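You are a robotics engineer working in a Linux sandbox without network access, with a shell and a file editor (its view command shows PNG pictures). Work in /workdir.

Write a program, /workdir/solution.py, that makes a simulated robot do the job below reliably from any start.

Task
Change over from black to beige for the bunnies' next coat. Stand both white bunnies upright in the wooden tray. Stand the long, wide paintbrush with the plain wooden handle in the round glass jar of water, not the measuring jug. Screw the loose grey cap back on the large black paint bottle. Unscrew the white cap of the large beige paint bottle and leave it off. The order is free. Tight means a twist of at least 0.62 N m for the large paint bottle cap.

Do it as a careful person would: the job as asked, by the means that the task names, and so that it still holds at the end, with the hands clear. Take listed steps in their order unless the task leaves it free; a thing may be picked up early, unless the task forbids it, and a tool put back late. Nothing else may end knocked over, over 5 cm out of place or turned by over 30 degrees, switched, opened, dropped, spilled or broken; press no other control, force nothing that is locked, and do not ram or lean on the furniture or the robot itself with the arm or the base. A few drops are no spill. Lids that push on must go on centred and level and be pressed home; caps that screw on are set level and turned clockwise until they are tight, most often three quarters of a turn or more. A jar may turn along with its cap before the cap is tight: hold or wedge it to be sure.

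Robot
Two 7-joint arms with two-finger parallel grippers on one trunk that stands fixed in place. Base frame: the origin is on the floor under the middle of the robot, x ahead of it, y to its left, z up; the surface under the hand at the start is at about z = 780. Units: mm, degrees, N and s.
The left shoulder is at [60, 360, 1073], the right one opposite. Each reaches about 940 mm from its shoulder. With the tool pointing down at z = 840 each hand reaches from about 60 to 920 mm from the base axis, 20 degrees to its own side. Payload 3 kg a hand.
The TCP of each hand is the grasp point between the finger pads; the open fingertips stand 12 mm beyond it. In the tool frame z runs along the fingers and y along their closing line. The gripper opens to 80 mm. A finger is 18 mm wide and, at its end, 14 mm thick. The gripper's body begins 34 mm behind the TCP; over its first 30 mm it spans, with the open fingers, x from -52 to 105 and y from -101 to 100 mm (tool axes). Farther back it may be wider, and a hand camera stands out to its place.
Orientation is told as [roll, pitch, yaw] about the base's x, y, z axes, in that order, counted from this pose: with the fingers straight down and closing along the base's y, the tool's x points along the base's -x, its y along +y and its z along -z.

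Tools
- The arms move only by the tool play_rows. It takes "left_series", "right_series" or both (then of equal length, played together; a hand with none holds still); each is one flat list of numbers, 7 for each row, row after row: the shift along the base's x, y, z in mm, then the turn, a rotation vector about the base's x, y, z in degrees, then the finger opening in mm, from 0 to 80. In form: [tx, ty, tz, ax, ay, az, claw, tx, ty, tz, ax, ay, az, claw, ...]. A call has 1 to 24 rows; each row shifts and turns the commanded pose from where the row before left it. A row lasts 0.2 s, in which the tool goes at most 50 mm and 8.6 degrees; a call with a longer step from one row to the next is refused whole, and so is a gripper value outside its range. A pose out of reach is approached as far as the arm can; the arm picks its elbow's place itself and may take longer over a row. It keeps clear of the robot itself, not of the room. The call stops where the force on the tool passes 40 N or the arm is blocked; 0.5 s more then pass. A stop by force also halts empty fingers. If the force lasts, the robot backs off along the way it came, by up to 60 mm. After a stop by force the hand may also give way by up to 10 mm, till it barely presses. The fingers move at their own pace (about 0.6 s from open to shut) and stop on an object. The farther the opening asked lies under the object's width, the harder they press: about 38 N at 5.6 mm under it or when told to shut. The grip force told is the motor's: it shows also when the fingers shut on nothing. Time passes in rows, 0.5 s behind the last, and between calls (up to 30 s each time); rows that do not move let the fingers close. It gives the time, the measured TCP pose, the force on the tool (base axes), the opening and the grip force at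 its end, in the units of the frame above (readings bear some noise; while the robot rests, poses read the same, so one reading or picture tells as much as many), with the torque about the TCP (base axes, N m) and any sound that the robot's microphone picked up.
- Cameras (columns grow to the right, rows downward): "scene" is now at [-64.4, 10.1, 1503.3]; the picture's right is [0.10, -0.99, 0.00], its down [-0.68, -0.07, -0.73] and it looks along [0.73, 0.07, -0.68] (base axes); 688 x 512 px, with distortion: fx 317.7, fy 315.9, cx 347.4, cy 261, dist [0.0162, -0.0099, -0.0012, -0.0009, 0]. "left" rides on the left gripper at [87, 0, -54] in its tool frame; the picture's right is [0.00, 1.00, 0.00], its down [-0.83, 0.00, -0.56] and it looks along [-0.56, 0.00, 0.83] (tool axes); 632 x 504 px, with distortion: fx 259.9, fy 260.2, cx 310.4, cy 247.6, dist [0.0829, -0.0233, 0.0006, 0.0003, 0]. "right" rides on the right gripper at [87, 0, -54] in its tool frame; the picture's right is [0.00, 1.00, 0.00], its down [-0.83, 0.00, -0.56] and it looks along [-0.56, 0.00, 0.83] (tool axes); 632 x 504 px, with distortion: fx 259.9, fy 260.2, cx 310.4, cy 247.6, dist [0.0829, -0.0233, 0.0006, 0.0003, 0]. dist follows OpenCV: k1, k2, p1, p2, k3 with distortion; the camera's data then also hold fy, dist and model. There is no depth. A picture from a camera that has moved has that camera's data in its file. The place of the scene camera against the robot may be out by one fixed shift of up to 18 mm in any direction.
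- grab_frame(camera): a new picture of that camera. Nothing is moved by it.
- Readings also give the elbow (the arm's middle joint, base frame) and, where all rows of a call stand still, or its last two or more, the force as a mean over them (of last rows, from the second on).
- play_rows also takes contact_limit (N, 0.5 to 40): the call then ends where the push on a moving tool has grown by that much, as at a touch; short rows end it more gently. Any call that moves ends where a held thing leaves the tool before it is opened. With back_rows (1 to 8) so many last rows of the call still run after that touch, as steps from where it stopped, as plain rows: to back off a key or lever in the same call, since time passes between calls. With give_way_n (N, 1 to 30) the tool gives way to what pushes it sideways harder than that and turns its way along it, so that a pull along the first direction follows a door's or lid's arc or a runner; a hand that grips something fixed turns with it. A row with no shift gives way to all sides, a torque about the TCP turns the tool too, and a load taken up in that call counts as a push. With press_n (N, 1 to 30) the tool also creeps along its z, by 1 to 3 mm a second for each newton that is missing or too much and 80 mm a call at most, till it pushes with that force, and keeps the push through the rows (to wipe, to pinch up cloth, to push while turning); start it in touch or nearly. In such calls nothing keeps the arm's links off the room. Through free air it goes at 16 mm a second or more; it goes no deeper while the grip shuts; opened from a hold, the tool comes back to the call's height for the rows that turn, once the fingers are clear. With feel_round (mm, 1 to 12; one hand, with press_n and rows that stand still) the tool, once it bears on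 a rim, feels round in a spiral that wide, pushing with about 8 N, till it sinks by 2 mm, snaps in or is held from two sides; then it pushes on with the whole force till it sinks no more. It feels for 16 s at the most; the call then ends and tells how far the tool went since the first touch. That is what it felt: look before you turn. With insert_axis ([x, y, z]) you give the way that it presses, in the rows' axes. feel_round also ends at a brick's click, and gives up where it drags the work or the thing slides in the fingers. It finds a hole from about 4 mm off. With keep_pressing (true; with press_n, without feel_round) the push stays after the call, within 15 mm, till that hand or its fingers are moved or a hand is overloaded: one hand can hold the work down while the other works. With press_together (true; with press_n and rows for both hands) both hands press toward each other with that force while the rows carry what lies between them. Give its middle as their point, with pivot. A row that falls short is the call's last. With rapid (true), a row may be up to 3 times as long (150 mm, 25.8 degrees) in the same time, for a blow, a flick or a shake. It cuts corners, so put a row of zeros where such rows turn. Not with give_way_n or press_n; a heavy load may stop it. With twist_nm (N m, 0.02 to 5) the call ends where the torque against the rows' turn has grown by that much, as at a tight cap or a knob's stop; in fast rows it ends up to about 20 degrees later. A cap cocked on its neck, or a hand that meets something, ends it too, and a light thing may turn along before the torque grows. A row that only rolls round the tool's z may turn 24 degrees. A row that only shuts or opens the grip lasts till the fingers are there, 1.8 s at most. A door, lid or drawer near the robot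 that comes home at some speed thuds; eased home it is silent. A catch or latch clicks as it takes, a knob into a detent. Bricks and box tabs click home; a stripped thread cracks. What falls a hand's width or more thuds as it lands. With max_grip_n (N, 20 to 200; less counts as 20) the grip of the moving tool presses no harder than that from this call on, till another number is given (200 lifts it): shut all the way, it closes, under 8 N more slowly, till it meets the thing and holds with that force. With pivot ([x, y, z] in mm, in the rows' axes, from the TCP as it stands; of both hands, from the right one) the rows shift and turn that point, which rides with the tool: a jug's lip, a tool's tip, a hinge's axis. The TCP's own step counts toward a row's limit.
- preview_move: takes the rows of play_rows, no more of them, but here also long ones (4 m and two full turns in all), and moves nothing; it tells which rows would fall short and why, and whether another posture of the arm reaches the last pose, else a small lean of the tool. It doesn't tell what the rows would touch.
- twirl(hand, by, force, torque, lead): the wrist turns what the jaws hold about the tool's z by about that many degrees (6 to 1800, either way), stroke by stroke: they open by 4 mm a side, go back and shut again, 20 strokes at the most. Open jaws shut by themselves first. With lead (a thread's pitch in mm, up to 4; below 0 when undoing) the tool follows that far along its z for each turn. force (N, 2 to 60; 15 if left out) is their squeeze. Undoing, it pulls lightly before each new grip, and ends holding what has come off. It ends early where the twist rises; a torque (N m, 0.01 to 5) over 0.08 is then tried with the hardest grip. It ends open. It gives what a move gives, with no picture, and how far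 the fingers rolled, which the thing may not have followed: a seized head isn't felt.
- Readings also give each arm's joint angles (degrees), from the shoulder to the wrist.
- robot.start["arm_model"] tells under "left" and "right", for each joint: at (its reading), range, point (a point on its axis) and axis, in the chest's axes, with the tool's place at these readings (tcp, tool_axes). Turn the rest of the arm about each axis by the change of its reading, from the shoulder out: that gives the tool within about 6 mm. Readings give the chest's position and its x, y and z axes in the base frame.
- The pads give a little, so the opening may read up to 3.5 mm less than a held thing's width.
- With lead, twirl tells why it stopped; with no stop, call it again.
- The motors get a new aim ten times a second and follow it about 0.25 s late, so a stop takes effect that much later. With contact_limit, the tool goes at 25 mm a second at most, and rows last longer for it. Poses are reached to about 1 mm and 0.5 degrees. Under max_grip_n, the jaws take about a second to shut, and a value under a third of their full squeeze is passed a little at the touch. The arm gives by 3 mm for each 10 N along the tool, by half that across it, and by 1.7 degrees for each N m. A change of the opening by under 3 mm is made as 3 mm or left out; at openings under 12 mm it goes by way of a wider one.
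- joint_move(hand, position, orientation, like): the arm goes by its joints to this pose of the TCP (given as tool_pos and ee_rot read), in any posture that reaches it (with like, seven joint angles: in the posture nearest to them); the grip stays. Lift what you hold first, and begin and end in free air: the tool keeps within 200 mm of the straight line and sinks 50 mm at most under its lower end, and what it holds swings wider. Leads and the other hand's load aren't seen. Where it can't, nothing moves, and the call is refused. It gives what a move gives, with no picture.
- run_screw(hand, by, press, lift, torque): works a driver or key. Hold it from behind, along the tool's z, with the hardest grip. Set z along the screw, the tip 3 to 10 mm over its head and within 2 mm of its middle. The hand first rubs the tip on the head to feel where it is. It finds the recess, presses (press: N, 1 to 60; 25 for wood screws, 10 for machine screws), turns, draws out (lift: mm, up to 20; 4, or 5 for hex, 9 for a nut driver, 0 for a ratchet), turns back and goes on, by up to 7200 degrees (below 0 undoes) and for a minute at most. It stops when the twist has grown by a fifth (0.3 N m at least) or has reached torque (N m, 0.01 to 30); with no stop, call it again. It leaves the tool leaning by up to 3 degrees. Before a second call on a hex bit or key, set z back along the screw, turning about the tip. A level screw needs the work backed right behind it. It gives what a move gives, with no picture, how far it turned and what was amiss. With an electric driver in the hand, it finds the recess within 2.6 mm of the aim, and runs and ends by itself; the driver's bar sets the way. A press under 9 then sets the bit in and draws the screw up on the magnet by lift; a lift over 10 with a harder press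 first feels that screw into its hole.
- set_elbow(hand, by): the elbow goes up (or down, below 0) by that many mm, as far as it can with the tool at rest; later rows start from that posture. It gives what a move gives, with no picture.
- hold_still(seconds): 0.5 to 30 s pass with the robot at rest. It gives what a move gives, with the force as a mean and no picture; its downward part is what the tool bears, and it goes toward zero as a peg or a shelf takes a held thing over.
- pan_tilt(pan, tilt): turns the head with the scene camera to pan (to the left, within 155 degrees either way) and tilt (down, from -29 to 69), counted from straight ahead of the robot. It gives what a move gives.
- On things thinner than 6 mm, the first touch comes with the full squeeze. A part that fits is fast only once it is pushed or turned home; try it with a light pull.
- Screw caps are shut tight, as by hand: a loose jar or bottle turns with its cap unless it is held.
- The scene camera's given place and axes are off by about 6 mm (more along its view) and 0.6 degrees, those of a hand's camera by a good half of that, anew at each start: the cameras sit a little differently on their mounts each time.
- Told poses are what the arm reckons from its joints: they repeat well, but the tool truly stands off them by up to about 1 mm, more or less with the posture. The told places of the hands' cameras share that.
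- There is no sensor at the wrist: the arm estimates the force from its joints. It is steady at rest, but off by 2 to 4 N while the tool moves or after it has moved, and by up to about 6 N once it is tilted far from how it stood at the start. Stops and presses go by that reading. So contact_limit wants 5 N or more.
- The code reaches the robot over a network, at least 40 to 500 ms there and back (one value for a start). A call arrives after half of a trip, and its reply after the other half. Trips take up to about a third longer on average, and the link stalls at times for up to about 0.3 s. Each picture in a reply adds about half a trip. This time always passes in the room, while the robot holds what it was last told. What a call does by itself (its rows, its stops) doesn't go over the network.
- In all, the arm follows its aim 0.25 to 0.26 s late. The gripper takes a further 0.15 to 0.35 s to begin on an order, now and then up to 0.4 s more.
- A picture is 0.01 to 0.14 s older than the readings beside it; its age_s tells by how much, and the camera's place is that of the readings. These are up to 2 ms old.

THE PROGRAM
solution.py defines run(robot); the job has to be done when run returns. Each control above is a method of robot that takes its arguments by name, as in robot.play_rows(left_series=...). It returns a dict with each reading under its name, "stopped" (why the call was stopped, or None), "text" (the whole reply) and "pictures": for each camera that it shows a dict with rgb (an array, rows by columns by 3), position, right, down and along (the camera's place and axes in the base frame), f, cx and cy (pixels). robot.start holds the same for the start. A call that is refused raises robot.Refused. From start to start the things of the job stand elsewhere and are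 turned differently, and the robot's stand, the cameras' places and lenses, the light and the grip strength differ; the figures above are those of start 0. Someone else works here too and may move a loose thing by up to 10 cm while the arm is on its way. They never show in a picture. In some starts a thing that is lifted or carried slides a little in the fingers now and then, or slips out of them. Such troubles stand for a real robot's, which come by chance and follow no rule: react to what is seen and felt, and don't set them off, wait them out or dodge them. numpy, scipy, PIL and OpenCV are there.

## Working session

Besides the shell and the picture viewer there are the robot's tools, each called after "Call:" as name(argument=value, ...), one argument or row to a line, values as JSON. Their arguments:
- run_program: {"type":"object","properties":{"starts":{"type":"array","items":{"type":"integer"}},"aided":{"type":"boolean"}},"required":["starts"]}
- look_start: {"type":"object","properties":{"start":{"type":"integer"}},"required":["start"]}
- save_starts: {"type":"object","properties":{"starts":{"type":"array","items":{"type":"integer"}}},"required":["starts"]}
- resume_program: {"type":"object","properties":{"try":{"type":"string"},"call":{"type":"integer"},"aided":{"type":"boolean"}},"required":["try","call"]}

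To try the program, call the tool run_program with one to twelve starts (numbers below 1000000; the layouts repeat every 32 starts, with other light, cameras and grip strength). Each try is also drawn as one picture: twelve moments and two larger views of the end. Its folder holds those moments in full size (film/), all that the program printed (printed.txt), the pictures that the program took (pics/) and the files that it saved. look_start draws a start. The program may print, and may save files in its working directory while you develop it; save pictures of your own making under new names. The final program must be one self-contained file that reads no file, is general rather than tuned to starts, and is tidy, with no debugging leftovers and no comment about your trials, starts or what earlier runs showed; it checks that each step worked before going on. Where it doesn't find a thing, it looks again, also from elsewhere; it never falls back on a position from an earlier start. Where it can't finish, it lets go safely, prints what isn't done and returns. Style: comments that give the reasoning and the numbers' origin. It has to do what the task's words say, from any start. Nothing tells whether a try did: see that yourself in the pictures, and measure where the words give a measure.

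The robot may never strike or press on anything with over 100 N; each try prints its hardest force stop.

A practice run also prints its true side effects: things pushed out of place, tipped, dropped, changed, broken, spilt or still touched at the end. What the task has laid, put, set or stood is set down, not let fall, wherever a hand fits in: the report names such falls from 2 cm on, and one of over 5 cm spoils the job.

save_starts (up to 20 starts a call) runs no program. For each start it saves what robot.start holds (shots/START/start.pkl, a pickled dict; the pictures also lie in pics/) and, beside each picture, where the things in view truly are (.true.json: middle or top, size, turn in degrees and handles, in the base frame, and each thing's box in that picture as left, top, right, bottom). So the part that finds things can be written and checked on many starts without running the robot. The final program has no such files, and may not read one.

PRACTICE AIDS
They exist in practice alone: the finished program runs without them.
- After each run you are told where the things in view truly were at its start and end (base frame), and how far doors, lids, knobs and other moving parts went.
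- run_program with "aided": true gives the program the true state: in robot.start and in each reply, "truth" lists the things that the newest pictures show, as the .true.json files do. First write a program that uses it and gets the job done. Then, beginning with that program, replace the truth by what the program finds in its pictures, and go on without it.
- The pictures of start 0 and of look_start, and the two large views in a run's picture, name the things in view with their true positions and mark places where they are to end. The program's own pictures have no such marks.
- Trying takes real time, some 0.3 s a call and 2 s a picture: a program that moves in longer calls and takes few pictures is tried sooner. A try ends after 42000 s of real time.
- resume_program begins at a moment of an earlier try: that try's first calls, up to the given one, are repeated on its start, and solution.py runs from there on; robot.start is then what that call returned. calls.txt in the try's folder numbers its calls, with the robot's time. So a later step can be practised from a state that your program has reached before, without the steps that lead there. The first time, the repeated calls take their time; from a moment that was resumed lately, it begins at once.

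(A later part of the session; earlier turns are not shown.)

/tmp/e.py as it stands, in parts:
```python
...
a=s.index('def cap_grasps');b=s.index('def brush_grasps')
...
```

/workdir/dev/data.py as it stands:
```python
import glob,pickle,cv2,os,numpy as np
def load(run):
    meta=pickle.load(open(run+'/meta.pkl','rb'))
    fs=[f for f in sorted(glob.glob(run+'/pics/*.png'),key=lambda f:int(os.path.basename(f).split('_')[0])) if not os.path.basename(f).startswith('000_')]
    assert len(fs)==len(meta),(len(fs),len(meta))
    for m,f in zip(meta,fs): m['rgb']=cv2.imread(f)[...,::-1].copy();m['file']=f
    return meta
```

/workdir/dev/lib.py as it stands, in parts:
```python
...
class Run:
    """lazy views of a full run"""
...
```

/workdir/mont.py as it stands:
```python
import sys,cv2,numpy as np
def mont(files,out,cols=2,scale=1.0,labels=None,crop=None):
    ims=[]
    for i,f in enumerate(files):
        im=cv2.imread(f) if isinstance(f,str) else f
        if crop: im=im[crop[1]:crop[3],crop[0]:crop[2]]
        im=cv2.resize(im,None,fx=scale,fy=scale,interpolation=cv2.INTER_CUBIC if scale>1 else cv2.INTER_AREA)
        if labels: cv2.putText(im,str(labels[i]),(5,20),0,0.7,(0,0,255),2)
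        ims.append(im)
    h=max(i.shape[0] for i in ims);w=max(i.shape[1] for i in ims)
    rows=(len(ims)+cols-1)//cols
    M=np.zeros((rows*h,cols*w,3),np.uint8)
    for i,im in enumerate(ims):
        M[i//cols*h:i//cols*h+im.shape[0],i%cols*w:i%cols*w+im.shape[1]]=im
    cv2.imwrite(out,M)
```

Call:
run_program(
  starts=[93,96,75,91,92,130,131,132,133,134],
  aided=true,
)

```text
start 93: the program ran to its end; ended at 826 s after 347 calls; force stops 0; side effects: beige paint/cap tipped; picture: runs/027_start93/film.png
truly, at the start (base frame, mm): bunny figurine middle [728.0, 118.0, 810.0], turned -11.0 degrees; wooden tray top [341.0, 165.0, 785.0], turned -107.0 degrees; bunny figurine middle [558.0, 208.0, 810.0], turned 172.0 degrees; wide flat paintbrush middle [535.0, -306.0, 785.0], turned 82.0 degrees; rinse jar middle [279.0, -541.0, 828.0], turned 70.0 degrees; large paint bottle middle [577.0, -98.0, 851.0], turned -112.0 degrees; large paint bottle middle [309.0, -95.0, 851.0], turned 95.0 degrees; paint cup middle [625.0, -320.0, 798.0], turned -90.0 degrees; fine paintbrush middle [753.0, -579.0, 862.0], turned 153.0 degrees; banding wheel plate middle [600.0, 445.0, 820.0], turned to 0.0 degrees (shut 0.0, open 360.0); paint cup middle [645.0, -245.0, 798.0], turned -90.0 degrees; craft dryer middle [630.0, 644.0, 809.0], turned -135.0 degrees; small paint bottle cap middle [810.0, -365.0, 865.0], turned -76.0 degrees; small paint bottle cap middle [818.0, -433.0, 865.0], turned -91.0 degrees; medium flat paintbrush middle [789.0, -566.0, 875.0], turned 23.0 degrees; wooden stir stick middle [725.0, -400.0, 781.0], turned -86.0 degrees
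truly, at the end (base frame, mm): bunny figurine middle [728.0, 118.0, 810.0], turned -11.0 degrees; wooden tray top [341.0, 165.0, 785.0], turned -107.0 degrees; bunny figurine middle [558.0, 208.0, 810.0], turned 172.0 degrees; wide flat paintbrush middle [535.0, -306.0, 785.0], turned 82.0 degrees; rinse jar middle [279.0, -541.0, 828.0], turned 70.0 degrees; large paint bottle middle [577.0, -98.0, 851.0], turned -112.0 degrees; large paint bottle middle [308.0, -92.0, 851.0], turned 105.0 degrees; banding wheel plate middle [600.0, 445.0, 820.0], turned to 0.0 degrees (shut 0.0, open 360.0); banding wheel middle [600.0, 445.0, 797.0], turned -90.0 degrees; large paint bottle cap middle [325.0, -271.0, 806.0], turned -90.0 degrees; cleaning rag middle [583.0, -637.0, 781.0], its own corners [[491.0, -558.0, 781.0], [503.0, -725.0, 781.0], [670.0, -714.0, 783.0], [658.0, -547.0, 781.0]], 100% lying open; craft dryer middle [630.0, 644.0, 809.0], turned -135.0 degrees; craft dryer switch middle [670.0, 661.0, 829.0], slid to 0.0 (shut 0.0, open 12.0); paint cup middle [625.0, -320.0, 798.0], turned -90.0 degrees; fine paintbrush middle [753.0, -579.0, 862.0], turned 153.0 degrees; small flat paintbrush middle [772.0, -599.0, 866.0], turned -98.0 degrees
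truly, parts that move: banding wheel plate turns from 0 (shut) to 360 (open) degrees: 0 at the start, 0 to 0 on the way, 0 at the end; craft dryer switch slides from 0 (shut) to 12 (open) mm: 0 at the start, 0 to 0 on the way, 0 at the end
white cap the left hand did not get to its goal: it fell short
time 826 cpu 187 pictures 73

start 96: the program ran to its end; ended at 1126 s after 406 calls; force stops 0; side effects: none; picture: runs/027_start96/film.png
truly, at the start (base frame, mm): bunny figurine middle [591.0, 127.0, 810.0], turned 90.0 degrees; wooden tray top [360.0, 300.0, 785.0], turned -90.0 degrees; bunny figurine middle [650.0, 68.0, 810.0], turned 91.0 degrees; wide flat paintbrush middle [535.0, -306.0, 785.0], turned 82.0 degrees; rinse jar middle [400.0, -360.0, 828.0], turned -90.0 degrees; large paint bottle middle [577.0, -98.0, 851.0], turned -113.0 degrees; large paint bottle middle [380.0, -10.0, 851.0], turned -90.0 degrees; large paint bottle cap middle [380.0, -10.0, 919.0], turned -90.0 degrees; paint cup middle [625.0, -320.0, 798.0], turned -90.0 degrees; large paint bottle cap middle [420.0, -200.0, 792.0], turned -90.0 degrees; lower palette sheet middle [627.0, 90.0, 780.0], its own corners [[505.0, 226.0, 783.0], [518.0, -39.0, 781.0], [742.0, -41.0, 780.0], [735.0, 239.0, 786.0]], 100% lying open; paint cup middle [645.0, -245.0, 798.0], turned -90.0 degrees; upper palette sheet middle [631.0, 83.0, 781.0], its own corners [[504.0, 220.0, 783.0], [535.0, -64.0, 786.0], [749.0, -54.0, 785.0], [734.0, 238.0, 787.0]], 100% lying open; small paint bottle cap middle [810.0, -365.0, 865.0], turned -76.0 degrees
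truly, at the end (base frame, mm): bunny figurine middle [591.0, 127.0, 810.0], turned 90.0 degrees; wooden tray top [360.0, 300.0, 785.0], turned -90.0 degrees; bunny figurine middle [650.0, 68.0, 810.0], turned 91.0 degrees; wide flat paintbrush middle [535.0, -306.0, 785.0], turned 82.0 degrees; rinse jar middle [400.0, -360.0, 828.0], turned -90.0 degrees; large paint bottle middle [577.0, -98.0, 851.0], turned -113.0 degrees; large paint bottle middle [380.0, -11.0, 851.0], turned -89.0 degrees; banding wheel plate middle [600.0, 445.0, 820.0], turned to 0.0 degrees (shut 0.0, open 360.0); banding wheel middle [600.0, 445.0, 797.0], turned -90.0 degrees; wooden tray middle [360.0, 300.0, 791.0], turned -90.0 degrees; cleaning rag middle [583.0, -637.0, 781.0], its own corners [[491.0, -558.0, 781.0], [503.0, -725.0, 781.0], [670.0, -714.0, 783.0], [658.0, -548.0, 781.0]], 100% lying open; craft dryer middle [630.0, 644.0, 809.0], turned -135.0 degrees; paint cup middle [625.0, -320.0, 798.0], turned -90.0 degrees; fine paintbrush middle [753.0, -579.0, 862.0], turned 153.0 degrees; small flat paintbrush middle [772.0, -599.0, 866.0], turned -98.0 degrees; medium flat paintbrush middle [789.0, -566.0, 875.0], turned 23.0 degrees
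truly, parts that move: banding wheel plate turns from 0 (shut) to 360 (open) degrees: 0 at the start, 0 to 0 on the way, 0 at the end; craft dryer switch slides from 0 (shut) to 12 (open) mm: 0 at the start, 0 to 0 on the way, 0 at the end
time 1125 cpu 200 pictures 86

start 75: the program ran to its end; ended at 801 s after 330 calls; force stops 0; side effects: none; picture: runs/027_start75/film.png
truly, at the start (base frame, mm): bunny figurine middle [840.0, 209.0, 810.0], turned 27.0 degrees; wooden tray top [497.0, 571.0, 785.0], turned 62.0 degrees; bunny figurine middle [736.0, 132.0, 810.0], turned -7.0 degrees; wide flat paintbrush middle [685.0, -206.0, 785.0], turned 82.0 degrees; rinse jar middle [566.0, -193.0, 828.0], turned -97.0 degrees; large paint bottle middle [727.0, 2.0, 851.0], turned -113.0 degrees; large paint bottle middle [513.0, -27.0, 851.0], turned 28.0 degrees; large paint bottle cap middle [513.0, -27.0, 919.0], turned 28.0 degrees; large paint bottle cap middle [570.0, -100.0, 792.0], turned -90.0 degrees
truly, at the end (base frame, mm): bunny figurine middle [840.0, 209.0, 810.0], turned 27.0 degrees; wooden tray top [497.0, 571.0, 785.0], turned 62.0 degrees; bunny figurine middle [736.0, 132.0, 810.0], turned -7.0 degrees; wide flat paintbrush middle [685.0, -206.0, 785.0], turned 82.0 degrees; rinse jar middle [566.0, -193.0, 828.0], turned -97.0 degrees; large paint bottle middle [727.0, 2.0, 851.0], turned -113.0 degrees; large paint bottle middle [512.0, -29.0, 851.0], turned 31.0 degrees; wooden tray middle [497.0, 571.0, 791.0], turned 62.0 degrees; large paint bottle cap middle [523.0, -297.0, 792.0], turned 163.0 degrees; banding wheel plate middle [750.0, 545.0, 820.0], turned to 0.0 degrees (shut 0.0, open 360.0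); cleaning rag middle [733.0, -537.0, 781.0], its own corners [[641.0, -458.0, 781.0], [653.0, -625.0, 781.0], [820.0, -614.0, 783.0], [808.0, -448.0, 781.0]], 100% lying open; banding wheel middle [750.0, 545.0, 797.0], turned -90.0 degrees
truly, parts that move: banding wheel plate turns from 0 (shut) to 360 (open) degrees: 0 at the start, 0 to 0 on the way, 0 at the end
time 801 cpu 178 pictures 79

start 91: the program ran to its end; ended at 969 s after 403 calls; force stops 0; side effects: none; picture: runs/027_start91/film.png
truly, at the start (base frame, mm): bunny figurine middle [690.0, 220.0, 810.0], turned -49.0 degrees; wooden tray top [474.0, 298.0, 785.0], turned 83.0 degrees; bunny figurine middle [771.0, 207.0, 810.0], turned -79.0 degrees; wide flat paintbrush middle [685.0, -306.0, 785.0], turned 82.0 degrees; rinse jar middle [570.0, -530.0, 828.0], turned -117.0 degrees; large paint bottle middle [727.0, -98.0, 851.0], turned -112.0 degrees; large paint bottle middle [539.0, -38.0, 851.0], turned -98.0 degrees; large paint bottle cap middle [539.0, -38.0, 919.0], turned -98.0 degrees; wooden tray middle [474.0, 298.0, 791.0], turned 83.0 degrees; large paint bottle cap middle [570.0, -200.0, 792.0], turned -90.0 degrees; lower palette sheet middle [778.0, 91.0, 780.0], its own corners [[657.0, 227.0, 781.0], [669.0, -38.0, 781.0], [893.0, -40.0, 780.0], [887.0, 240.0, 787.0]], 100% lying open; upper palette sheet middle [782.0, 85.0, 781.0], its own corners [[653.0, 219.0, 782.0], [689.0, -64.0, 786.0], [902.0, -51.0, 786.0], [881.0, 241.0, 788.0]], 100% lying open; paint cup middle [775.0, -320.0, 798.0], turned -90.0 degrees; banding wheel plate middle [750.0, 445.0, 820.0], turned to 0.0 degrees (shut 0.0, open 360.0); paint cup middle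 [795.0, -245.0, 798.0], turned -90.0 degrees; banding wheel middle [750.0, 445.0, 797.0], turned -90.0 degrees
truly, at the end (base frame, mm): bunny figurine middle [465.0, 239.0, 815.0], turned 173.0 degrees; wooden tray top [474.0, 298.0, 785.0], turned 83.0 degrees; bunny figurine middle [481.0, 357.0, 815.0], turned -156.0 degrees; wide flat paintbrush middle [532.0, -530.0, 892.0], turned -1.0 degrees; rinse jar middle [570.0, -530.0, 828.0], turned -117.0 degrees; large paint bottle middle [728.0, -97.0, 851.0], turned -113.0 degrees; large paint bottle middle [539.0, -38.0, 851.0], turned -98.0 degrees; wooden tray middle [474.0, 298.0, 791.0], turned 83.0 degrees; banding wheel plate middle [750.0, 445.0, 820.0], turned to 0.0 degrees (shut 0.0, open 360.0); large paint bottle cap middle [500.0, -173.0, 792.0], turned 44.0 degrees; banding wheel middle [750.0, 445.0, 797.0], turned -90.0 degrees
truly, parts that move: banding wheel plate turns from 0 (shut) to 360 (open) degrees: 0 at the start, 0 to 0 on the way, 0 at the end; glue gun trigger turns from 0 (shut) to 22 (open) degrees: -0 at the start, -0 to -0 on the way, -0 at the end; glue gun switch slides from 0 (shut) to 10 (open) mm: 0 at the start, 0 to 0 on the way, 0 at the end
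While screwing the grey cap onto the black bottle: the load slid half out of the right hand.
While screwing the grey cap onto the black bottle: the load slipped out of the right hand.
All done.
time 969 cpu 78 pictures 81

start 92: the program ran to its end; ended at 866 s after 359 calls; force stops 0; side effects: none; picture: runs/027_start92/film.png
truly, at the start (base frame, mm): bunny figurine middle [709.0, 56.0, 810.0], turned 81.0 degrees; wooden tray top [325.0, 307.0, 785.0], turned -86.0 degrees; bunny figurine middle [584.0, 205.0, 810.0], turned 2.0 degrees; wide flat paintbrush middle [535.0, -256.0, 785.0], turned 82.0 degrees; rinse jar middle [260.0, -130.0, 828.0], turned -148.0 degrees; large paint bottle middle [577.0, -48.0, 851.0], turned -112.0 degrees; large paint bottle middle [353.0, 99.0, 851.0], turned -37.0 degrees; large paint bottle cap middle [353.0, 99.0, 919.0], turned -37.0 degrees; lower palette sheet middle [627.0, 140.0, 780.0], its own corners [[505.0, 276.0, 783.0], [518.0, 11.0, 781.0], [742.0, 9.0, 780.0], [735.0, 290.0, 786.0]], 100% lying open; upper palette sheet middle [631.0, 133.0, 781.0], its own corners [[504.0, 270.0, 783.0], [535.0, -13.0, 787.0], [749.0, -4.0, 785.0], [734.0, 288.0, 787.0]], 100% lying open; banding wheel plate middle [600.0, 495.0, 820.0], turned to 0.0 degrees (shut 0.0, open 360.0); banding wheel middle [600.0, 495.0, 797.0], turned -90.0 degrees; paint cup middle [645.0, -195.0, 798.0], turned -90.0 degrees; paint cup middle [625.0, -270.0, 798.0], turned -90.0 degrees; paint cup middle [663.0, -118.0, 798.0], turned -90.0 degrees; large paint bottle cap middle [420.0, -150.0, 792.0], turned -90.0 degrees
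truly, at the end (base frame, mm): bunny figurine middle [330.0, 247.0, 815.0], turned 115.0 degrees; wooden tray top [325.0, 307.0, 785.0], turned -86.0 degrees; bunny figurine middle [322.0, 366.0, 815.0], turned -6.0 degrees; wide flat paintbrush middle [222.0, -131.0, 892.0], turned -1.0 degrees; rinse jar middle [260.0, -130.0, 828.0], turned -148.0 degrees; large paint bottle middle [579.0, -47.0, 851.0], turned -113.0 degrees; large paint bottle middle [354.0, 101.0, 851.0], turned -31.0 degrees; large paint bottle cap middle [427.0, 501.0, 792.0], turned -11.0 degrees; banding wheel plate middle [600.0, 495.0, 820.0], turned to 0.0 degrees (shut 0.0, open 360.0); banding wheel middle [600.0, 495.0, 797.0], turned -90.0 degrees; wooden tray middle [325.0, 307.0, 791.0], turned -86.0 degrees; cleaning rag middle [583.0, -587.0, 781.0], its own corners [[491.0, -508.0, 781.0], [503.0, -675.0, 781.0], [670.0, -664.0, 783.0], [658.0, -497.0, 781.0]], 100% lying open; fine paintbrush middle [753.0, -529.0, 862.0], turned 153.0 degrees; craft dryer middle [630.0, 694.0, 809.0], turned -135.0 degrees; craft dryer switch middle [670.0, 711.0, 829.0], slid to 0.0 (shut 0.0, open 12.0); small flat paintbrush middle [772.0, -549.0, 866.0], turned -98.0 degrees
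truly, parts that move: banding wheel plate turns from 0 (shut) to 360 (open) degrees: 0 at the start, 0 to 0 on the way, 0 at the end; craft dryer switch slides from 0 (shut) to 12 (open) mm: 0 at the start, 0 to 0 on the way, 0 at the end
All done.
time 866 cpu 53 pictures 63

start 130: the program ran to its end; ended at 777 s after 358 calls; force stops 0; side effects: none; picture: runs/027_start130/film.png
truly, at the start (base frame, mm): bunny figurine middle [568.0, 249.0, 810.0], turned -151.0 degrees; wooden tray top [385.0, 612.0, 785.0], turned -83.0 degrees; bunny figurine middle [621.0, 352.0, 810.0], turned 143.0 degrees; wide flat paintbrush middle [535.0, -156.0, 785.0], turned 82.0 degrees; rinse jar middle [430.0, -345.0, 828.0], turned 29.0 degrees; large paint bottle middle [577.0, 52.0, 851.0], turned -112.0 degrees; large paint bottle middle [459.0, 253.0, 851.0], turned 132.0 degrees; large paint bottle cap middle [459.0, 253.0, 919.0], turned 132.0 degrees; large paint bottle cap middle [420.0, -50.0, 792.0], turned -90.0 degrees; banding wheel plate middle [600.0, 595.0, 820.0], turned to 0.0 degrees (shut 0.0, open 360.0); paint cup middle [645.0, -95.0, 798.0], turned -90.0 degrees; paint cup middle [663.0, -18.0, 798.0], turned -90.0 degrees; paint cup middle [625.0, -170.0, 798.0], turned -90.0 degrees; banding wheel middle [600.0, 595.0, 797.0], turned -90.0 degrees; wooden tray middle [385.0, 612.0, 791.0], turned -83.0 degrees; lower palette sheet middle [627.0, 241.0, 780.0], its own corners [[504.0, 376.0, 783.0], [519.0, 111.0, 781.0], [742.0, 111.0, 780.0], [734.0, 391.0, 787.0]], 100% lying open
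truly, at the end (base frame, mm): bunny figurine middle [381.0, 672.0, 815.0], turned -4.0 degrees; wooden tray top [385.0, 612.0, 785.0], turned -83.0 degrees; bunny figurine middle [393.0, 551.0, 815.0], turned -96.0 degrees; wide flat paintbrush middle [392.0, -345.0, 892.0], turned -1.0 degrees; rinse jar middle [430.0, -345.0, 828.0], turned 29.0 degrees; large paint bottle middle [578.0, 52.0, 851.0], turned -114.0 degrees; large paint bottle middle [460.0, 252.0, 851.0], turned 134.0 degrees; wooden tray middle [385.0, 612.0, 791.0], turned -83.0 degrees; banding wheel plate middle [600.0, 595.0, 820.0], turned to 0.0 degrees (shut 0.0, open 360.0); cleaning rag middle [583.0, -487.0, 781.0], its own corners [[491.0, -408.0, 781.0], [503.0, -575.0, 781.0], [670.0, -564.0, 783.0], [658.0, -397.0, 781.0]], 100% lying open; banding wheel middle [600.0, 595.0, 797.0], turned -90.0 degrees; fine paintbrush middle [753.0, -429.0, 862.0], turned 153.0 degrees; small flat paintbrush middle [772.0, -449.0, 866.0], turned -98.0 degrees; sponge middle [740.0, -535.0, 796.0]; medium flat paintbrush middle [789.0, -416.0, 875.0], turned 23.0 degrees; lower palette sheet middle [627.0, 241.0, 780.0], its own corners [[505.0, 376.0, 783.0], [518.0, 111.0, 781.0], [742.0, 110.0, 780.0], [735.0, 390.0, 786.0]], 100% lying open
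truly, parts that move: banding wheel plate turns from 0 (shut) to 360 (open) degrees: 0 at the start, 0 to 0 on the way, 0 at the end; craft dryer switch slides from 0 (shut) to 12 (open) mm: 0 at the start, 0 to 0 on the way, 0 at the end
All done.
time 776 cpu 52 pictures 66

start 131: the program ran to its end; ended at 779 s after 349 calls; force stops 0; side effects: none; picture: runs/027_start131/film.png
truly, at the start (base frame, mm): bunny figurine middle [667.0, -1.0, 810.0], turned -15.0 degrees; wooden tray top [397.0, 268.0, 785.0], turned -82.0 degrees; bunny figurine middle [590.0, 157.0, 810.0], turned 5.0 degrees; wide flat paintbrush middle [535.0, -306.0, 785.0], turned 82.0 degrees; rinse jar middle [415.0, -467.0, 828.0], turned -95.0 degrees; large paint bottle middle [577.0, -98.0, 851.0], turned -112.0 degrees; large paint bottle middle [449.0, 28.0, 851.0], turned 144.0 degrees; large paint bottle cap middle [449.0, 28.0, 919.0], turned 144.0 degrees; paint cup middle [625.0, -320.0, 798.0], turned -90.0 degrees; small paint bottle cap middle [810.0, -365.0, 865.0], turned -76.0 degrees; paint cup middle [645.0, -245.0, 798.0], turned -90.0 degrees; small paint bottle cap middle [818.0, -433.0, 865.0], turned -91.0 degrees; fine paintbrush middle [753.0, -579.0, 862.0], turned 153.0 degrees; small paint bottle cap middle [810.0, -501.0, 865.0], turned -106.0 degrees; lower palette sheet middle [627.0, 90.0, 780.0], its own corners [[505.0, 226.0, 783.0], [518.0, -39.0, 781.0], [742.0, -41.0, 780.0], [735.0, 240.0, 786.0]], 100% lying open; upper palette sheet middle [631.0, 83.0, 781.0], its own corners [[504.0, 220.0, 783.0], [535.0, -63.0, 787.0], [749.0, -54.0, 786.0], [734.0, 238.0, 787.0]], 100% lying open
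truly, at the end (base frame, mm): bunny figurine middle [394.0, 295.0, 815.0], turned -36.0 degrees; wooden tray top [397.0, 268.0, 785.0], turned -82.0 degrees; bunny figurine middle [404.0, 208.0, 815.0], turned 176.0 degrees; wide flat paintbrush middle [377.0, -469.0, 892.0], turned 1.0 degrees; rinse jar middle [415.0, -467.0, 828.0], turned -95.0 degrees; large paint bottle middle [578.0, -98.0, 851.0], turned -114.0 degrees; large paint bottle middle [448.0, 28.0, 851.0], turned 145.0 degrees; large paint bottle cap middle [425.0, 500.0, 792.0], turned 108.0 degrees; banding wheel plate middle [600.0, 445.0, 820.0], turned to 0.0 degrees (shut 0.0, open 360.0); banding wheel middle [600.0, 445.0, 797.0], turned -90.0 degrees; wooden tray middle [397.0, 268.0, 791.0], turned -82.0 degrees; cleaning rag middle [583.0, -637.0, 781.0], its own corners [[491.0, -558.0, 781.0], [503.0, -725.0, 781.0], [670.0, -714.0, 783.0], [658.0, -547.0, 781.0]], 100% lying open; craft dryer middle [630.0, 644.0, 809.0], turned -135.0 degrees; paint cup middle [625.0, -320.0, 798.0], turned -90.0 degrees; fine paintbrush middle [753.0, -579.0, 862.0], turned 153.0 degrees; small flat paintbrush middle [772.0, -599.0, 866.0], turned -98.0 degrees
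truly, parts that move: banding wheel plate turns from 0 (shut) to 360 (open) degrees: 0 at the start, 0 to 0 on the way, 0 at the end; craft dryer switch slides from 0 (shut) to 12 (open) mm: 0 at the start, 0 to 0 on the way, 0 at the end
All done.
time 778 cpu 53 pictures 63

start 132: the program ran to its end; ended at 873 s after 403 calls; force stops 0; side effects: none; picture: runs/027_start132/film.png
truly, at the start (base frame, mm): bunny figurine middle [677.0, 252.0, 810.0], turned -164.0 degrees; wooden tray top [500.0, 294.0, 785.0], turned -75.0 degrees; bunny figurine middle [721.0, 110.0, 810.0], turned -62.0 degrees; wide flat paintbrush middle [685.0, -256.0, 785.0], turned 82.0 degrees; rinse jar middle [546.0, -267.0, 828.0], turned 15.0 degrees; large paint bottle middle [727.0, -48.0, 851.0], turned -112.0 degrees; large paint bottle middle [415.0, -143.0, 851.0], turned -141.0 degrees; large paint bottle cap middle [415.0, -143.0, 919.0], turned -141.0 degrees; large paint bottle cap middle [570.0, -150.0, 792.0], turned -90.0 degrees; wooden tray middle [500.0, 294.0, 791.0], turned -75.0 degrees; paint cup middle [775.0, -270.0, 798.0], turned -90.0 degrees; paint cup middle [795.0, -195.0, 798.0], turned -90.0 degrees; lower palette sheet middle [777.0, 140.0, 780.0], its own corners [[655.0, 276.0, 781.0], [668.0, 11.0, 781.0], [892.0, 9.0, 780.0], [885.0, 289.0, 787.0]], 100% lying open; upper palette sheet middle [781.0, 133.0, 781.0], its own corners [[654.0, 270.0, 781.0], [685.0, -13.0, 787.0], [899.0, -4.0, 785.0], [884.0, 288.0, 787.0]], 100% lying open; banding wheel plate middle [750.0, 495.0, 820.0], turned to 0.0 degrees (shut 0.0, open 360.0)
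truly, at the end (base frame, mm): bunny figurine middle [516.0, 237.0, 815.0], turned 3.0 degrees; wooden tray top [500.0, 294.0, 785.0], turned -75.0 degrees; bunny figurine middle [484.0, 352.0, 815.0], turned 56.0 degrees; wide flat paintbrush middle [506.0, -271.0, 894.0], turned 3.0 degrees; rinse jar middle [546.0, -267.0, 828.0], turned 15.0 degrees; large paint bottle middle [728.0, -47.0, 851.0], turned -113.0 degrees; large paint bottle middle [415.0, -143.0, 851.0], turned -141.0 degrees; large paint bottle cap middle [501.0, -373.0, 792.0], turned -84.0 degrees; wooden tray middle [500.0, 294.0, 791.0], turned -75.0 degrees; banding wheel plate middle [750.0, 495.0, 820.0], turned to 0.0 degrees (shut 0.0, open 360.0); banding wheel middle [750.0, 495.0, 797.0], turned -90.0 degrees; cleaning rag middle [733.0, -587.0, 781.0], its own corners [[641.0, -508.0, 781.0], [653.0, -675.0, 781.0], [820.0, -664.0, 783.0], [808.0, -497.0, 781.0]], 100% lying open
truly, parts that move: banding wheel plate turns from 0 (shut) to 360 (open) degrees: 0 at the start, 0 to 0 on the way, 0 at the end
While standing the brush in the jar: the load slipped out of the right hand.
All done.
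time 873 cpu 78 pictures 85

start 133: the program ran to its end; ended at 868 s after 388 calls; force stops 0; side effects: palette sheet was pushed out of place; picture: runs/027_start133/film.png
truly, at the start (base frame, mm): bunny figurine middle [517.0, 263.0, 810.0], turned -72.0 degrees; wooden tray top [339.0, 423.0, 785.0], turned 103.0 degrees; bunny figurine middle [672.0, 135.0, 792.0], turned -52.0 degrees; wide flat paintbrush middle [535.0, -256.0, 785.0], turned 82.0 degrees; rinse jar middle [302.0, -138.0, 828.0], turned -124.0 degrees; large paint bottle middle [577.0, -48.0, 851.0], turned -113.0 degrees; large paint bottle middle [298.0, -11.0, 851.0], turned 110.0 degrees; paint cup middle [645.0, -195.0, 798.0], turned -90.0 degrees; paint cup middle [663.0, -118.0, 798.0], turned -90.0 degrees; paint cup middle [625.0, -270.0, 798.0], turned -90.0 degrees; small paint bottle cap middle [810.0, -315.0, 865.0], turned -76.0 degrees; upper palette sheet middle [637.0, 143.0, 781.0], its own corners [[501.0, 270.0, 780.0], [552.0, -10.0, 787.0], [764.0, 14.0, 785.0], [728.0, 304.0, 792.0]], 100% lying open; lower palette sheet middle [627.0, 140.0, 780.0], its own corners [[505.0, 276.0, 780.0], [518.0, 11.0, 781.0], [742.0, 9.0, 780.0], [735.0, 290.0, 785.0]], 100% lying open; banding wheel plate middle [600.0, 495.0, 820.0], turned to 0.0 degrees (shut 0.0, open 360.0); small paint bottle middle [810.0, -315.0, 823.0], turned -76.0 degrees; small paint bottle cap middle [818.0, -383.0, 865.0], turned -91.0 degrees
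truly, at the end (base frame, mm): bunny figurine middle [355.0, 364.0, 815.0], turned -7.0 degrees; wooden tray top [339.0, 423.0, 785.0], turned 103.0 degrees; bunny figurine middle [326.0, 482.0, 815.0], turned 54.0 degrees; wide flat paintbrush middle [273.0, -162.0, 892.0], turned 40.0 degrees; rinse jar middle [302.0, -138.0, 828.0], turned -124.0 degrees; large paint bottle middle [577.0, -48.0, 851.0], turned -114.0 degrees; large paint bottle middle [298.0, -10.0, 851.0], turned 119.0 degrees; wooden tray middle [339.0, 423.0, 791.0], turned 103.0 degrees; banding wheel plate middle [600.0, 495.0, 820.0], turned to 0.0 degrees (shut 0.0, open 360.0); banding wheel middle [600.0, 495.0, 797.0], turned -90.0 degrees; cleaning rag middle [583.0, -587.0, 781.0], its own corners [[491.0, -508.0, 781.0], [503.0, -675.0, 781.0], [670.0, -664.0, 783.0], [658.0, -498.0, 781.0]], 100% lying open; large paint bottle cap middle [426.0, -225.0, 792.0], turned 76.0 degrees; upper palette sheet middle [495.0, 244.0, 789.0], its own corners [[353.0, 357.0, 785.0], [423.0, 84.0, 786.0], [633.0, 127.0, 785.0], [571.0, 413.0, 785.0]], 100% lying open; fine paintbrush middle [753.0, -529.0, 862.0], turned 153.0 degrees; craft dryer middle [630.0, 694.0, 809.0], turned -135.0 degrees; craft dryer switch middle [671.0, 711.0, 829.0], slid to 0.0 (shut 0.0, open 12.0)
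truly, parts that move: banding wheel plate turns from 0 (shut) to 360 (open) degrees: 0 at the start, 0 to 0 on the way, 0 at the end; craft dryer switch slides from 0 (shut) to 12 (open) mm: 0 at the start, 0 to 0 on the way, 0 at the end
All done.
time 868 cpu 67 pictures 74

start 134: the program ran to its end; ended at 1383 s after 596 calls; force stops 0; side effects: none; picture: runs/027_start134/film.png
truly, at the start (base frame, mm): bunny figurine middle [691.0, 177.0, 810.0], turned 90.0 degrees; wooden tray top [460.0, 350.0, 785.0], turned -90.0 degrees; bunny figurine middle [750.0, 118.0, 810.0], turned 91.0 degrees; wide flat paintbrush middle [635.0, -256.0, 785.0], turned 82.0 degrees; rinse jar middle [500.0, -310.0, 828.0], turned -90.0 degrees; large paint bottle middle [677.0, -48.0, 851.0], turned -113.0 degrees; large paint bottle middle [480.0, 40.0, 851.0], turned -90.0 degrees; large paint bottle cap middle [480.0, 40.0, 919.0], turned -90.0 degrees; paint cup middle [725.0, -270.0, 798.0], turned -90.0 degrees; paint cup middle [745.0, -195.0, 798.0], turned -90.0 degrees; large paint bottle cap middle [520.0, -150.0, 792.0], turned -90.0 degrees; lower palette sheet middle [727.0, 140.0, 780.0], its own corners [[605.0, 276.0, 783.0], [618.0, 11.0, 781.0], [842.0, 9.0, 780.0], [835.0, 289.0, 786.0]], 100% lying open; upper palette sheet middle [731.0, 133.0, 781.0], its own corners [[604.0, 270.0, 783.0], [635.0, -14.0, 786.0], [849.0, -4.0, 785.0], [834.0, 288.0, 787.0]], 100% lying open; wooden tray middle [460.0, 350.0, 791.0], turned -90.0 degrees; paint cup middle [763.0, -118.0, 798.0], turned -90.0 degrees; small paint bottle cap middle [910.0, -315.0, 865.0], turned -76.0 degrees
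truly, at the end (base frame, mm): bunny figurine middle [460.0, 286.0, 815.0], turned -178.0 degrees; wooden tray top [460.0, 350.0, 785.0], turned -90.0 degrees; bunny figurine middle [459.0, 408.0, 815.0], turned -158.0 degrees; wide flat paintbrush middle [462.0, -317.0, 892.0], turned 5.0 degrees; rinse jar middle [500.0, -310.0, 828.0], turned -90.0 degrees; large paint bottle middle [678.0, -46.0, 851.0], turned -113.0 degrees; large paint bottle middle [480.0, 39.0, 851.0], turned -83.0 degrees; wooden tray middle [460.0, 350.0, 791.0], turned -90.0 degrees; banding wheel plate middle [700.0, 495.0, 820.0], turned to 0.0 degrees (shut 0.0, open 360.0); banding wheel middle [700.0, 495.0, 797.0], turned -90.0 degrees; cleaning rag middle [683.0, -587.0, 781.0], its own corners [[591.0, -508.0, 781.0], [603.0, -675.0, 781.0], [770.0, -664.0, 783.0], [758.0, -498.0, 781.0]], 100% lying open
truly, parts that move: banding wheel plate turns from 0 (shut) to 360 (open) degrees: 0 at the start, 0 to 0 on the way, 0 at the end
While standing the bunnies in the tray: the load slid half out of the left hand.
While taking the white cap off the beige bottle: the load slid half out of the left hand.
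While taking the white cap off the beige bottle: the load slipped out of the left hand.
While standing the brush in the jar: the load slipped out of the right hand.
While standing the brush in the jar: the brush is not in the fingers as it should be.
While standing the brush in the jar: the brush is not in the fingers as it should be.
All done.
time 1383 cpu 210 pictures 144
```

```bash
cd /workdir && sed -n '1,200p' runs/027_start133/log.txt | awk '$1<300' | grep -v "find" | cut -c1-190 | sed -n '8,90p'
```

```text
  13.0       TRUE large paint bottle cap 298 -11 919 yaw 110.0 tilt 0
  13.0       TRUE large paint bottle cap 420 -150 792 yaw -90.0 tilt 0
  65.3   at left 377 449 970 0 -0 0 -42 q -18 -31 3 165 2 46 -59
  68.2   at left 372 431 970 0 -0 0 13 q -26 -34 14 167 11 47 -8
  71.1   at left 384 417 970 0 -0 0 68 q -17 -31 7 165 5 46 54
  71.1 inspect tray TRAY(340 424 780 y104 r0 c0.83 e0.98) err 1.5 0.5
  78.6   at left 674 158 970 0 -0 0 -75 q 17 23 1 103 -0 55 -56
  84.0   at left 661 145 970 0 -0 0 -20 q 25 21 -6 105 3 54 -2
  86.9   at left 663 127 970 0 -0 0 35 q 32 23 -12 102 6 55 53
  86.9 inspect first bunny BUNNY(677 138 780 y300 r2 c0.66 e0.59) err 1.7 0.9
  92.5   at left 510 283 970 0 -0 0 -67 q 20 -7 -11 143 -2 44 -56
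  95.4   at left 499 269 970 0 -0 0 -12 q 17 -9 -5 145 -1 44 0
  98.3   at left 504 251 970 0 -0 0 43 q 13 -7 0 143 0 44 57
  98.3 inspect second bunny BUNNY(518 264 780 y294 r0 c0.59 e0.53) err 1.0 1.2
  98.3 grasp -9 ('left', '-12 0 29', 'cost 5')
 116.1   at left 524 250 857 27 12 -0 -66 q 21 20 -1 126 -24 59 -29
 116.1 still second bunny True
 122.0   grip left 25.4 F 45.0 T 0.05
 124.0       TRUE bunny figurine 517 264 835 yaw -73.0 tilt 1
 125.6       TRUE bunny figurine 517 263 879 yaw -73.0 tilt 1
 125.6       TRUE bunny figurine 662 143 792 yaw -51.0 tilt 103
 128.8       TRUE bunny figurine 356 364 879 yaw -7.0 tilt 1
 128.8       TRUE bunny figurine 532 242 793 yaw -48.0 tilt 103
 130.4       TRUE bunny figurine 355 365 865 yaw -6.0 tilt 1
 130.4   at left 343 365 864 0 30 -0 -0 q 9 -4 -10 157 -1 57 0
 130.4 still tray True
 132.9       TRUE bunny figurine 356 365 841 yaw -6.0 tilt 1
 137.2       TRUE bunny figurine 355 365 815 yaw -7.0 tilt 0
 137.2    stop left 343.2 365.6 814.2 0.2 29.9 -0.0 -0.2 | stopped in row 19 (left hand): the force on the tool changed by as much as was asked; the commanded pose now lies on the row's line
 137.2 lowered 0.3 0.1 -0.2
 148.6   at left 400 500 1060 0 -0 0 0 q -23 -31 0 151 0 61 -22
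 151.5 grasp -inf None
 151.5 grasp -20 ('left', '2 3 20', 'cost 0')
 172.0   at left 663 125 848 15 -20 0 37 q 44 34 -22 113 -25 26 86
 172.0 still first bunny False
 179.9   at left 672 158 970 0 -0 0 -75 q 15 22 4 103 -2 55 -55
 182.8   at left 658 145 970 0 -0 0 -20 q 22 21 -3 106 1 54 -1
 185.7   at left 661 127 970 0 -0 0 35 q 30 23 -9 103 4 55 54
 190.5   at left 528 263 970 0 -0 0 -69 q 17 -4 -6 139 -0 44 -57
 193.4   at left 516 249 970 0 -0 0 -14 q 16 -5 -2 141 -0 44 1
 196.3   at left 521 231 970 0 -0 0 41 q 14 -4 1 139 0 44 56
 196.3 inspect first bunny BUNNY(537 246 780 y304 r2 c0.65 e0.56) err 1.4 1.0
 196.3 grasp -inf None
 196.3 grasp -21 ('left', '2 3 20', 'cost 0')
 211.5   at left 527 234 850 13 -15 0 41 q 16 12 -2 143 -52 21 104
 211.5 still first bunny True
 217.4       TRUE bunny figurine 531 239 793 yaw -38.0 tilt 103
 217.4   grip left 49.4 F 44.4 T 0.07
 219.5       TRUE bunny figurine 531 238 818 yaw -38.0 tilt 103
 219.5   SLID BUNNY 5 -2 -2 -2 opening 49.4 of 49.4
 221.4       TRUE bunny figurine 530 238 861 yaw -38.0 tilt 103
 225.2       TRUE bunny figurine 411 179 878 yaw -120.0 tilt 25
 228.8       TRUE bunny figurine 411 179 850 yaw -120.0 tilt 25
 228.8   at left 418 176 838 25 55 -0 -23 q 26 35 1 109 1 96 3
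 234.1       TRUE bunny figurine 412 179 816 yaw -120.0 tilt 25
 234.1    stop left 419.1 175.7 803.8 25.4 54.7 -0.0 -23.0 | stopped in row 23 (left hand): the force on the tool changed by as much as was asked; the commanded pose now lies on the row's li
 234.1 lowered 0.6 -0.2 -2.4
 236.8       TRUE bunny figurine 424 180 810 yaw -105.0 tilt 1
 245.6   at left 423 195 970 0 -0 0 -82 q 22 -17 2 153 1 44 -58
 248.5   at left 408 184 970 0 -0 0 -27 q 16 -19 12 155 6 44 -4
 251.4   at left 408 165 970 0 -0 0 28 q 24 -17 6 154 2 43 56
 251.4 inspect first bunny BUNNY(425 180 780 y261 r0 c0.42 e0.57) err 0.9 0.3
 251.4 grasp -13 ('left', '-12 0 29', 'cost 7')
 270.6   at left 417 166 857 28 -11 0 -111 q 32 6 5 147 -45 45 -37
 270.6 still first bunny True
 276.8   grip left 25.6 F 44.8 T 0.08
 278.8       TRUE bunny figurine 424 179 835 yaw -105.0 tilt 0
 280.6       TRUE bunny figurine 423 180 903 yaw -105.0 tilt 0
 287.3       TRUE bunny figurine 328 482 903 yaw 54.0 tilt 0
 293.6       TRUE bunny figurine 327 481 865 yaw 54.0 tilt 0
 293.6   at left 320 471 864 -22 20 0 48 q -26 -4 -2 158 12 55 10
 293.6 still tray True
 296.1       TRUE bunny figurine 326 482 841 yaw 54.0 tilt 0
```

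View /workdir/runs/027_start133/film.png

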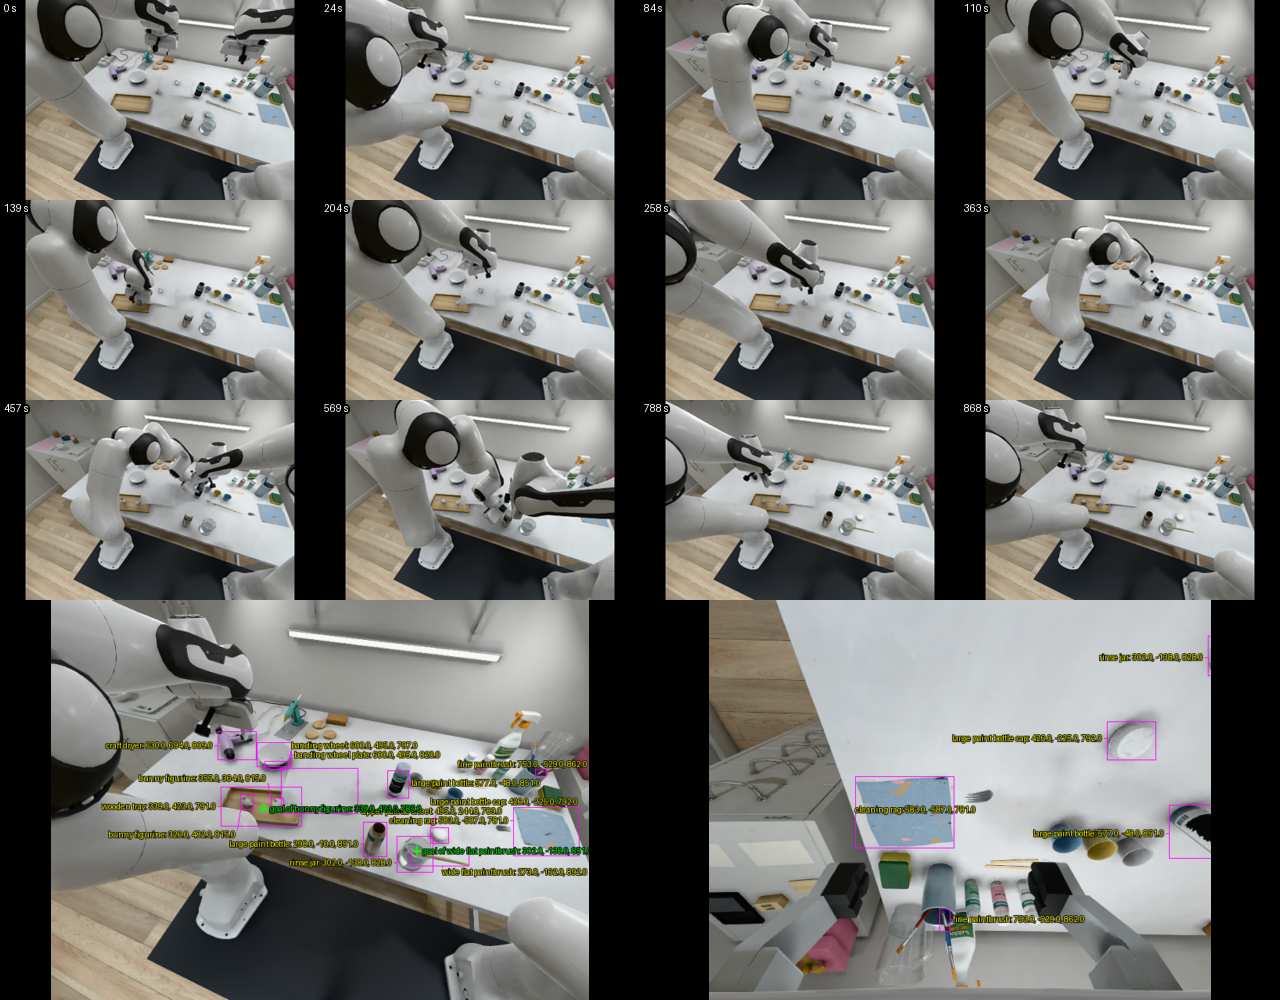

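```bash
cd /workdir/dev && cat > t8.py <<'E'
from lib import *
R=Run('027_start133')
ids=[i for i,m in enumerate(R.meta) if 90<m['time']<200];print([(i,R.meta[i]['time']) for i in ids])
for i in ids:
    for t in R.meta[i]['truth']:
        if 'upper' in t['name']: print(i,{k:v for k,v in t.items() if k in('centre','corners')}, list(t) if i==ids[0] else '')
ims=[R[i].rgb[...,::-1] for i in (ids[1],ids[3],ids[4],ids[-2])]
cv2.imwrite('/workdir/v/a.png',np.vstack([np.hstack(ims[:2]),np.hstack(ims[2:])]))
E
python t8.py; ls -d ../runs/*_start5 ../runs/*_start101 ../runs/*_start37 ../runs/*_start69; grep -m3 -A3 "grasp" ../runs/024_start101/log.txt ../runs/019_start5/log.txt | cut -c1-160
```

```text
[(14, 92.5), (15, 95.4), (16, 98.3), (17, 116.1), (18, 130.4), (19, 172.0), (20, 179.9), (21, 182.8), (22, 185.7), (23, 190.5), (24, 193.4), (25, 196.3)]
14 {'centre': [637.0, 143.0, 781.0], 'corners': [[764.0, 14.0, 785.0], [728.0, 304.0, 792.0], [501.0, 270.0, 780.0], [558.0, -15.0, 786.0]]} ['name', 'centre', 'corners', 'top_z', 'own_corners', 'lies_open']
15 {'centre': [637.0, 143.0, 781.0], 'corners': [[764.0, 14.0, 785.0], [728.0, 304.0, 792.0], [501.0, 270.0, 780.0], [558.0, -15.0, 786.0]]} 
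16 {'centre': [637.0, 143.0, 781.0], 'corners': [[764.0, 14.0, 785.0], [728.0, 304.0, 792.0], [501.0, 270.0, 780.0], [558.0, -15.0, 786.0]]} 
17 {'centre': [637.0, 143.0, 781.0], 'corners': [[764.0, 14.0, 785.0], [728.0, 304.0, 792.0], [501.0, 270.0, 780.0], [558.0, -15.0, 786.0]]} 
18 {'centre': [495.0, 246.0, 790.0], 'corners': [[633.0, 130.0, 785.0], [571.0, 416.0, 789.0], [353.0, 357.0, 833.0], [431.0, 81.0, 784.0]]} 
19 {'centre': [495.0, 246.0, 788.0], 'corners': [[633.0, 130.0, 785.0], [571.0, 415.0, 791.0], [353.0, 357.0, 785.0], [431.0, 81.0, 784.0]]} 
20 {'centre': [495.0, 246.0, 788.0], 'corners': [[633.0, 130.0, 785.0], [571.0, 415.0, 791.0], [353.0, 357.0, 785.0], [431.0, 81.0, 784.0]]} 
21 {'centre': [495.0, 246.0, 788.0], 'corners': [[633.0, 130.0, 785.0], [571.0, 415.0, 791.0], [353.0, 357.0, 785.0], [431.0, 81.0, 784.0]]} 
22 {'centre': [495.0, 246.0, 788.0], 'corners': [[633.0, 130.0, 785.0], [571.0, 415.0, 791.0], [353.0, 357.0, 785.0], [431.0, 81.0, 784.0]]} 
23 {'centre': [495.0, 246.0, 788.0], 'corners': [[633.0, 130.0, 785.0], [571.0, 415.0, 791.0], [353.0, 357.0, 785.0], [431.0, 81.0, 784.0]]} 
24 {'centre': [495.0, 246.0, 788.0], 'corners': [[633.0, 130.0, 785.0], [571.0, 415.0, 791.0], [353.0, 357.0, 785.0], [431.0, 81.0, 784.0]]} 
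25 {'centre': [495.0, 246.0, 788.0], 'corners': [[633.0, 130.0, 785.0], [571.0, 415.0, 791.0], [353.0, 357.0, 785.0], [431.0, 81.0, 784.0]]} 
../runs/007_start5
../runs/010_start5
../runs/019_start5
../runs/024_start101
../runs/024_start101/log.txt: 104.1 grasp -9 ('left', '-12 0 29', 'cost 5')
../runs/024_start101/log.txt- 122.8   at left 523 250 857 27 12 -0 -66 q 29 20 -9 126 -22 58 -31
../runs/024_start101/log.txt- 122.8   find first bunny v17+1 BUNNY(517 264 780 y292 r0 c0.69 e0.82) err -0.2 1.0 BUNNY(382 264 780 y-1 r3 c0.21 e0.43) err -138.
../runs/024_start101/log.txt- 122.8 still first bunny True
--
../runs/024_start101/log.txt: 161.8 grasp -inf None
../runs/024_start101/log.txt: 161.8 grasp -20 ('left', '2 3 20', 'cost 0')
../runs/024_start101/log.txt- 183.0   at left 662 124 848 15 -20 0 37 q 44 34 -21 113 -26 26 87
../runs/024_start101/log.txt- 183.0   find second bunny v19+1 BUNNY(676 137 780 y300 r2 c0.64 e0.81) err 0.2 -0.3
../runs/024_start101/log.txt- 183.0 still second bunny True
--
../runs/019_start5/log.txt:  81.2 grasp -9 ('left', '-12 0 29', 'cost 5')
../runs/019_start5/log.txt-  96.5   at left 523 250 857 27 12 -0 -66 q 29 20 -9 126 -22 58 -31
../runs/019_start5/log.txt-  96.5   find first bunny v15+1 BUNNY(517 264 780 y292 r0 c0.73 e0.76) err -0.2 1.2 BUNNY(376 268 780 y198 r0 c0.30 e0.43) err -141.2
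../runs/019_start5/log.txt-  96.5 still first bunny True
--
../runs/019_start5/log.txt: 196.5 grasp -10 ('left', '-12 0 29', 'cost 5')
../runs/019_start5/log.txt- 214.6   at left 521 265 857 27 13 -0 -64 q 19 19 -1 127 -24 59 -28
../runs/019_start5/log.txt- 214.6   find second bunny v31+1 BUNNY(514 279 780 y295 r0 c0.76 e0.83) err 0.0 1.2 BUNNY(382 268 780 y350 r3 c0.26 e0.41) err -136.2
../runs/019_start5/log.txt- 214.6 still second bunny True
--
../runs/019_start5/log.txt: 269.5 grasp -inf None
../runs/019_start5/log.txt- 269.5 grasp -13 ('left', '2 3 20', 'cost 0')
../runs/019_start5/log.txt- 291.7   at left 651 129 846 17 -25 0 35 q 47 33 -25 117 -36 23 95
../runs/019_start5/log.txt- 291.7   find first bunny v37+1 BUNNY(652 145 780 y148 r2 c0.79 e0.42) err -11.1 8.1 BUNNY(696 164 780 y300 r3 c0.76 e0.24) err 28.4 ls: cannot access '../runs/*_start37': No such file or directory
ls: cannot access '../runs/*_start69': No such file or directory
```

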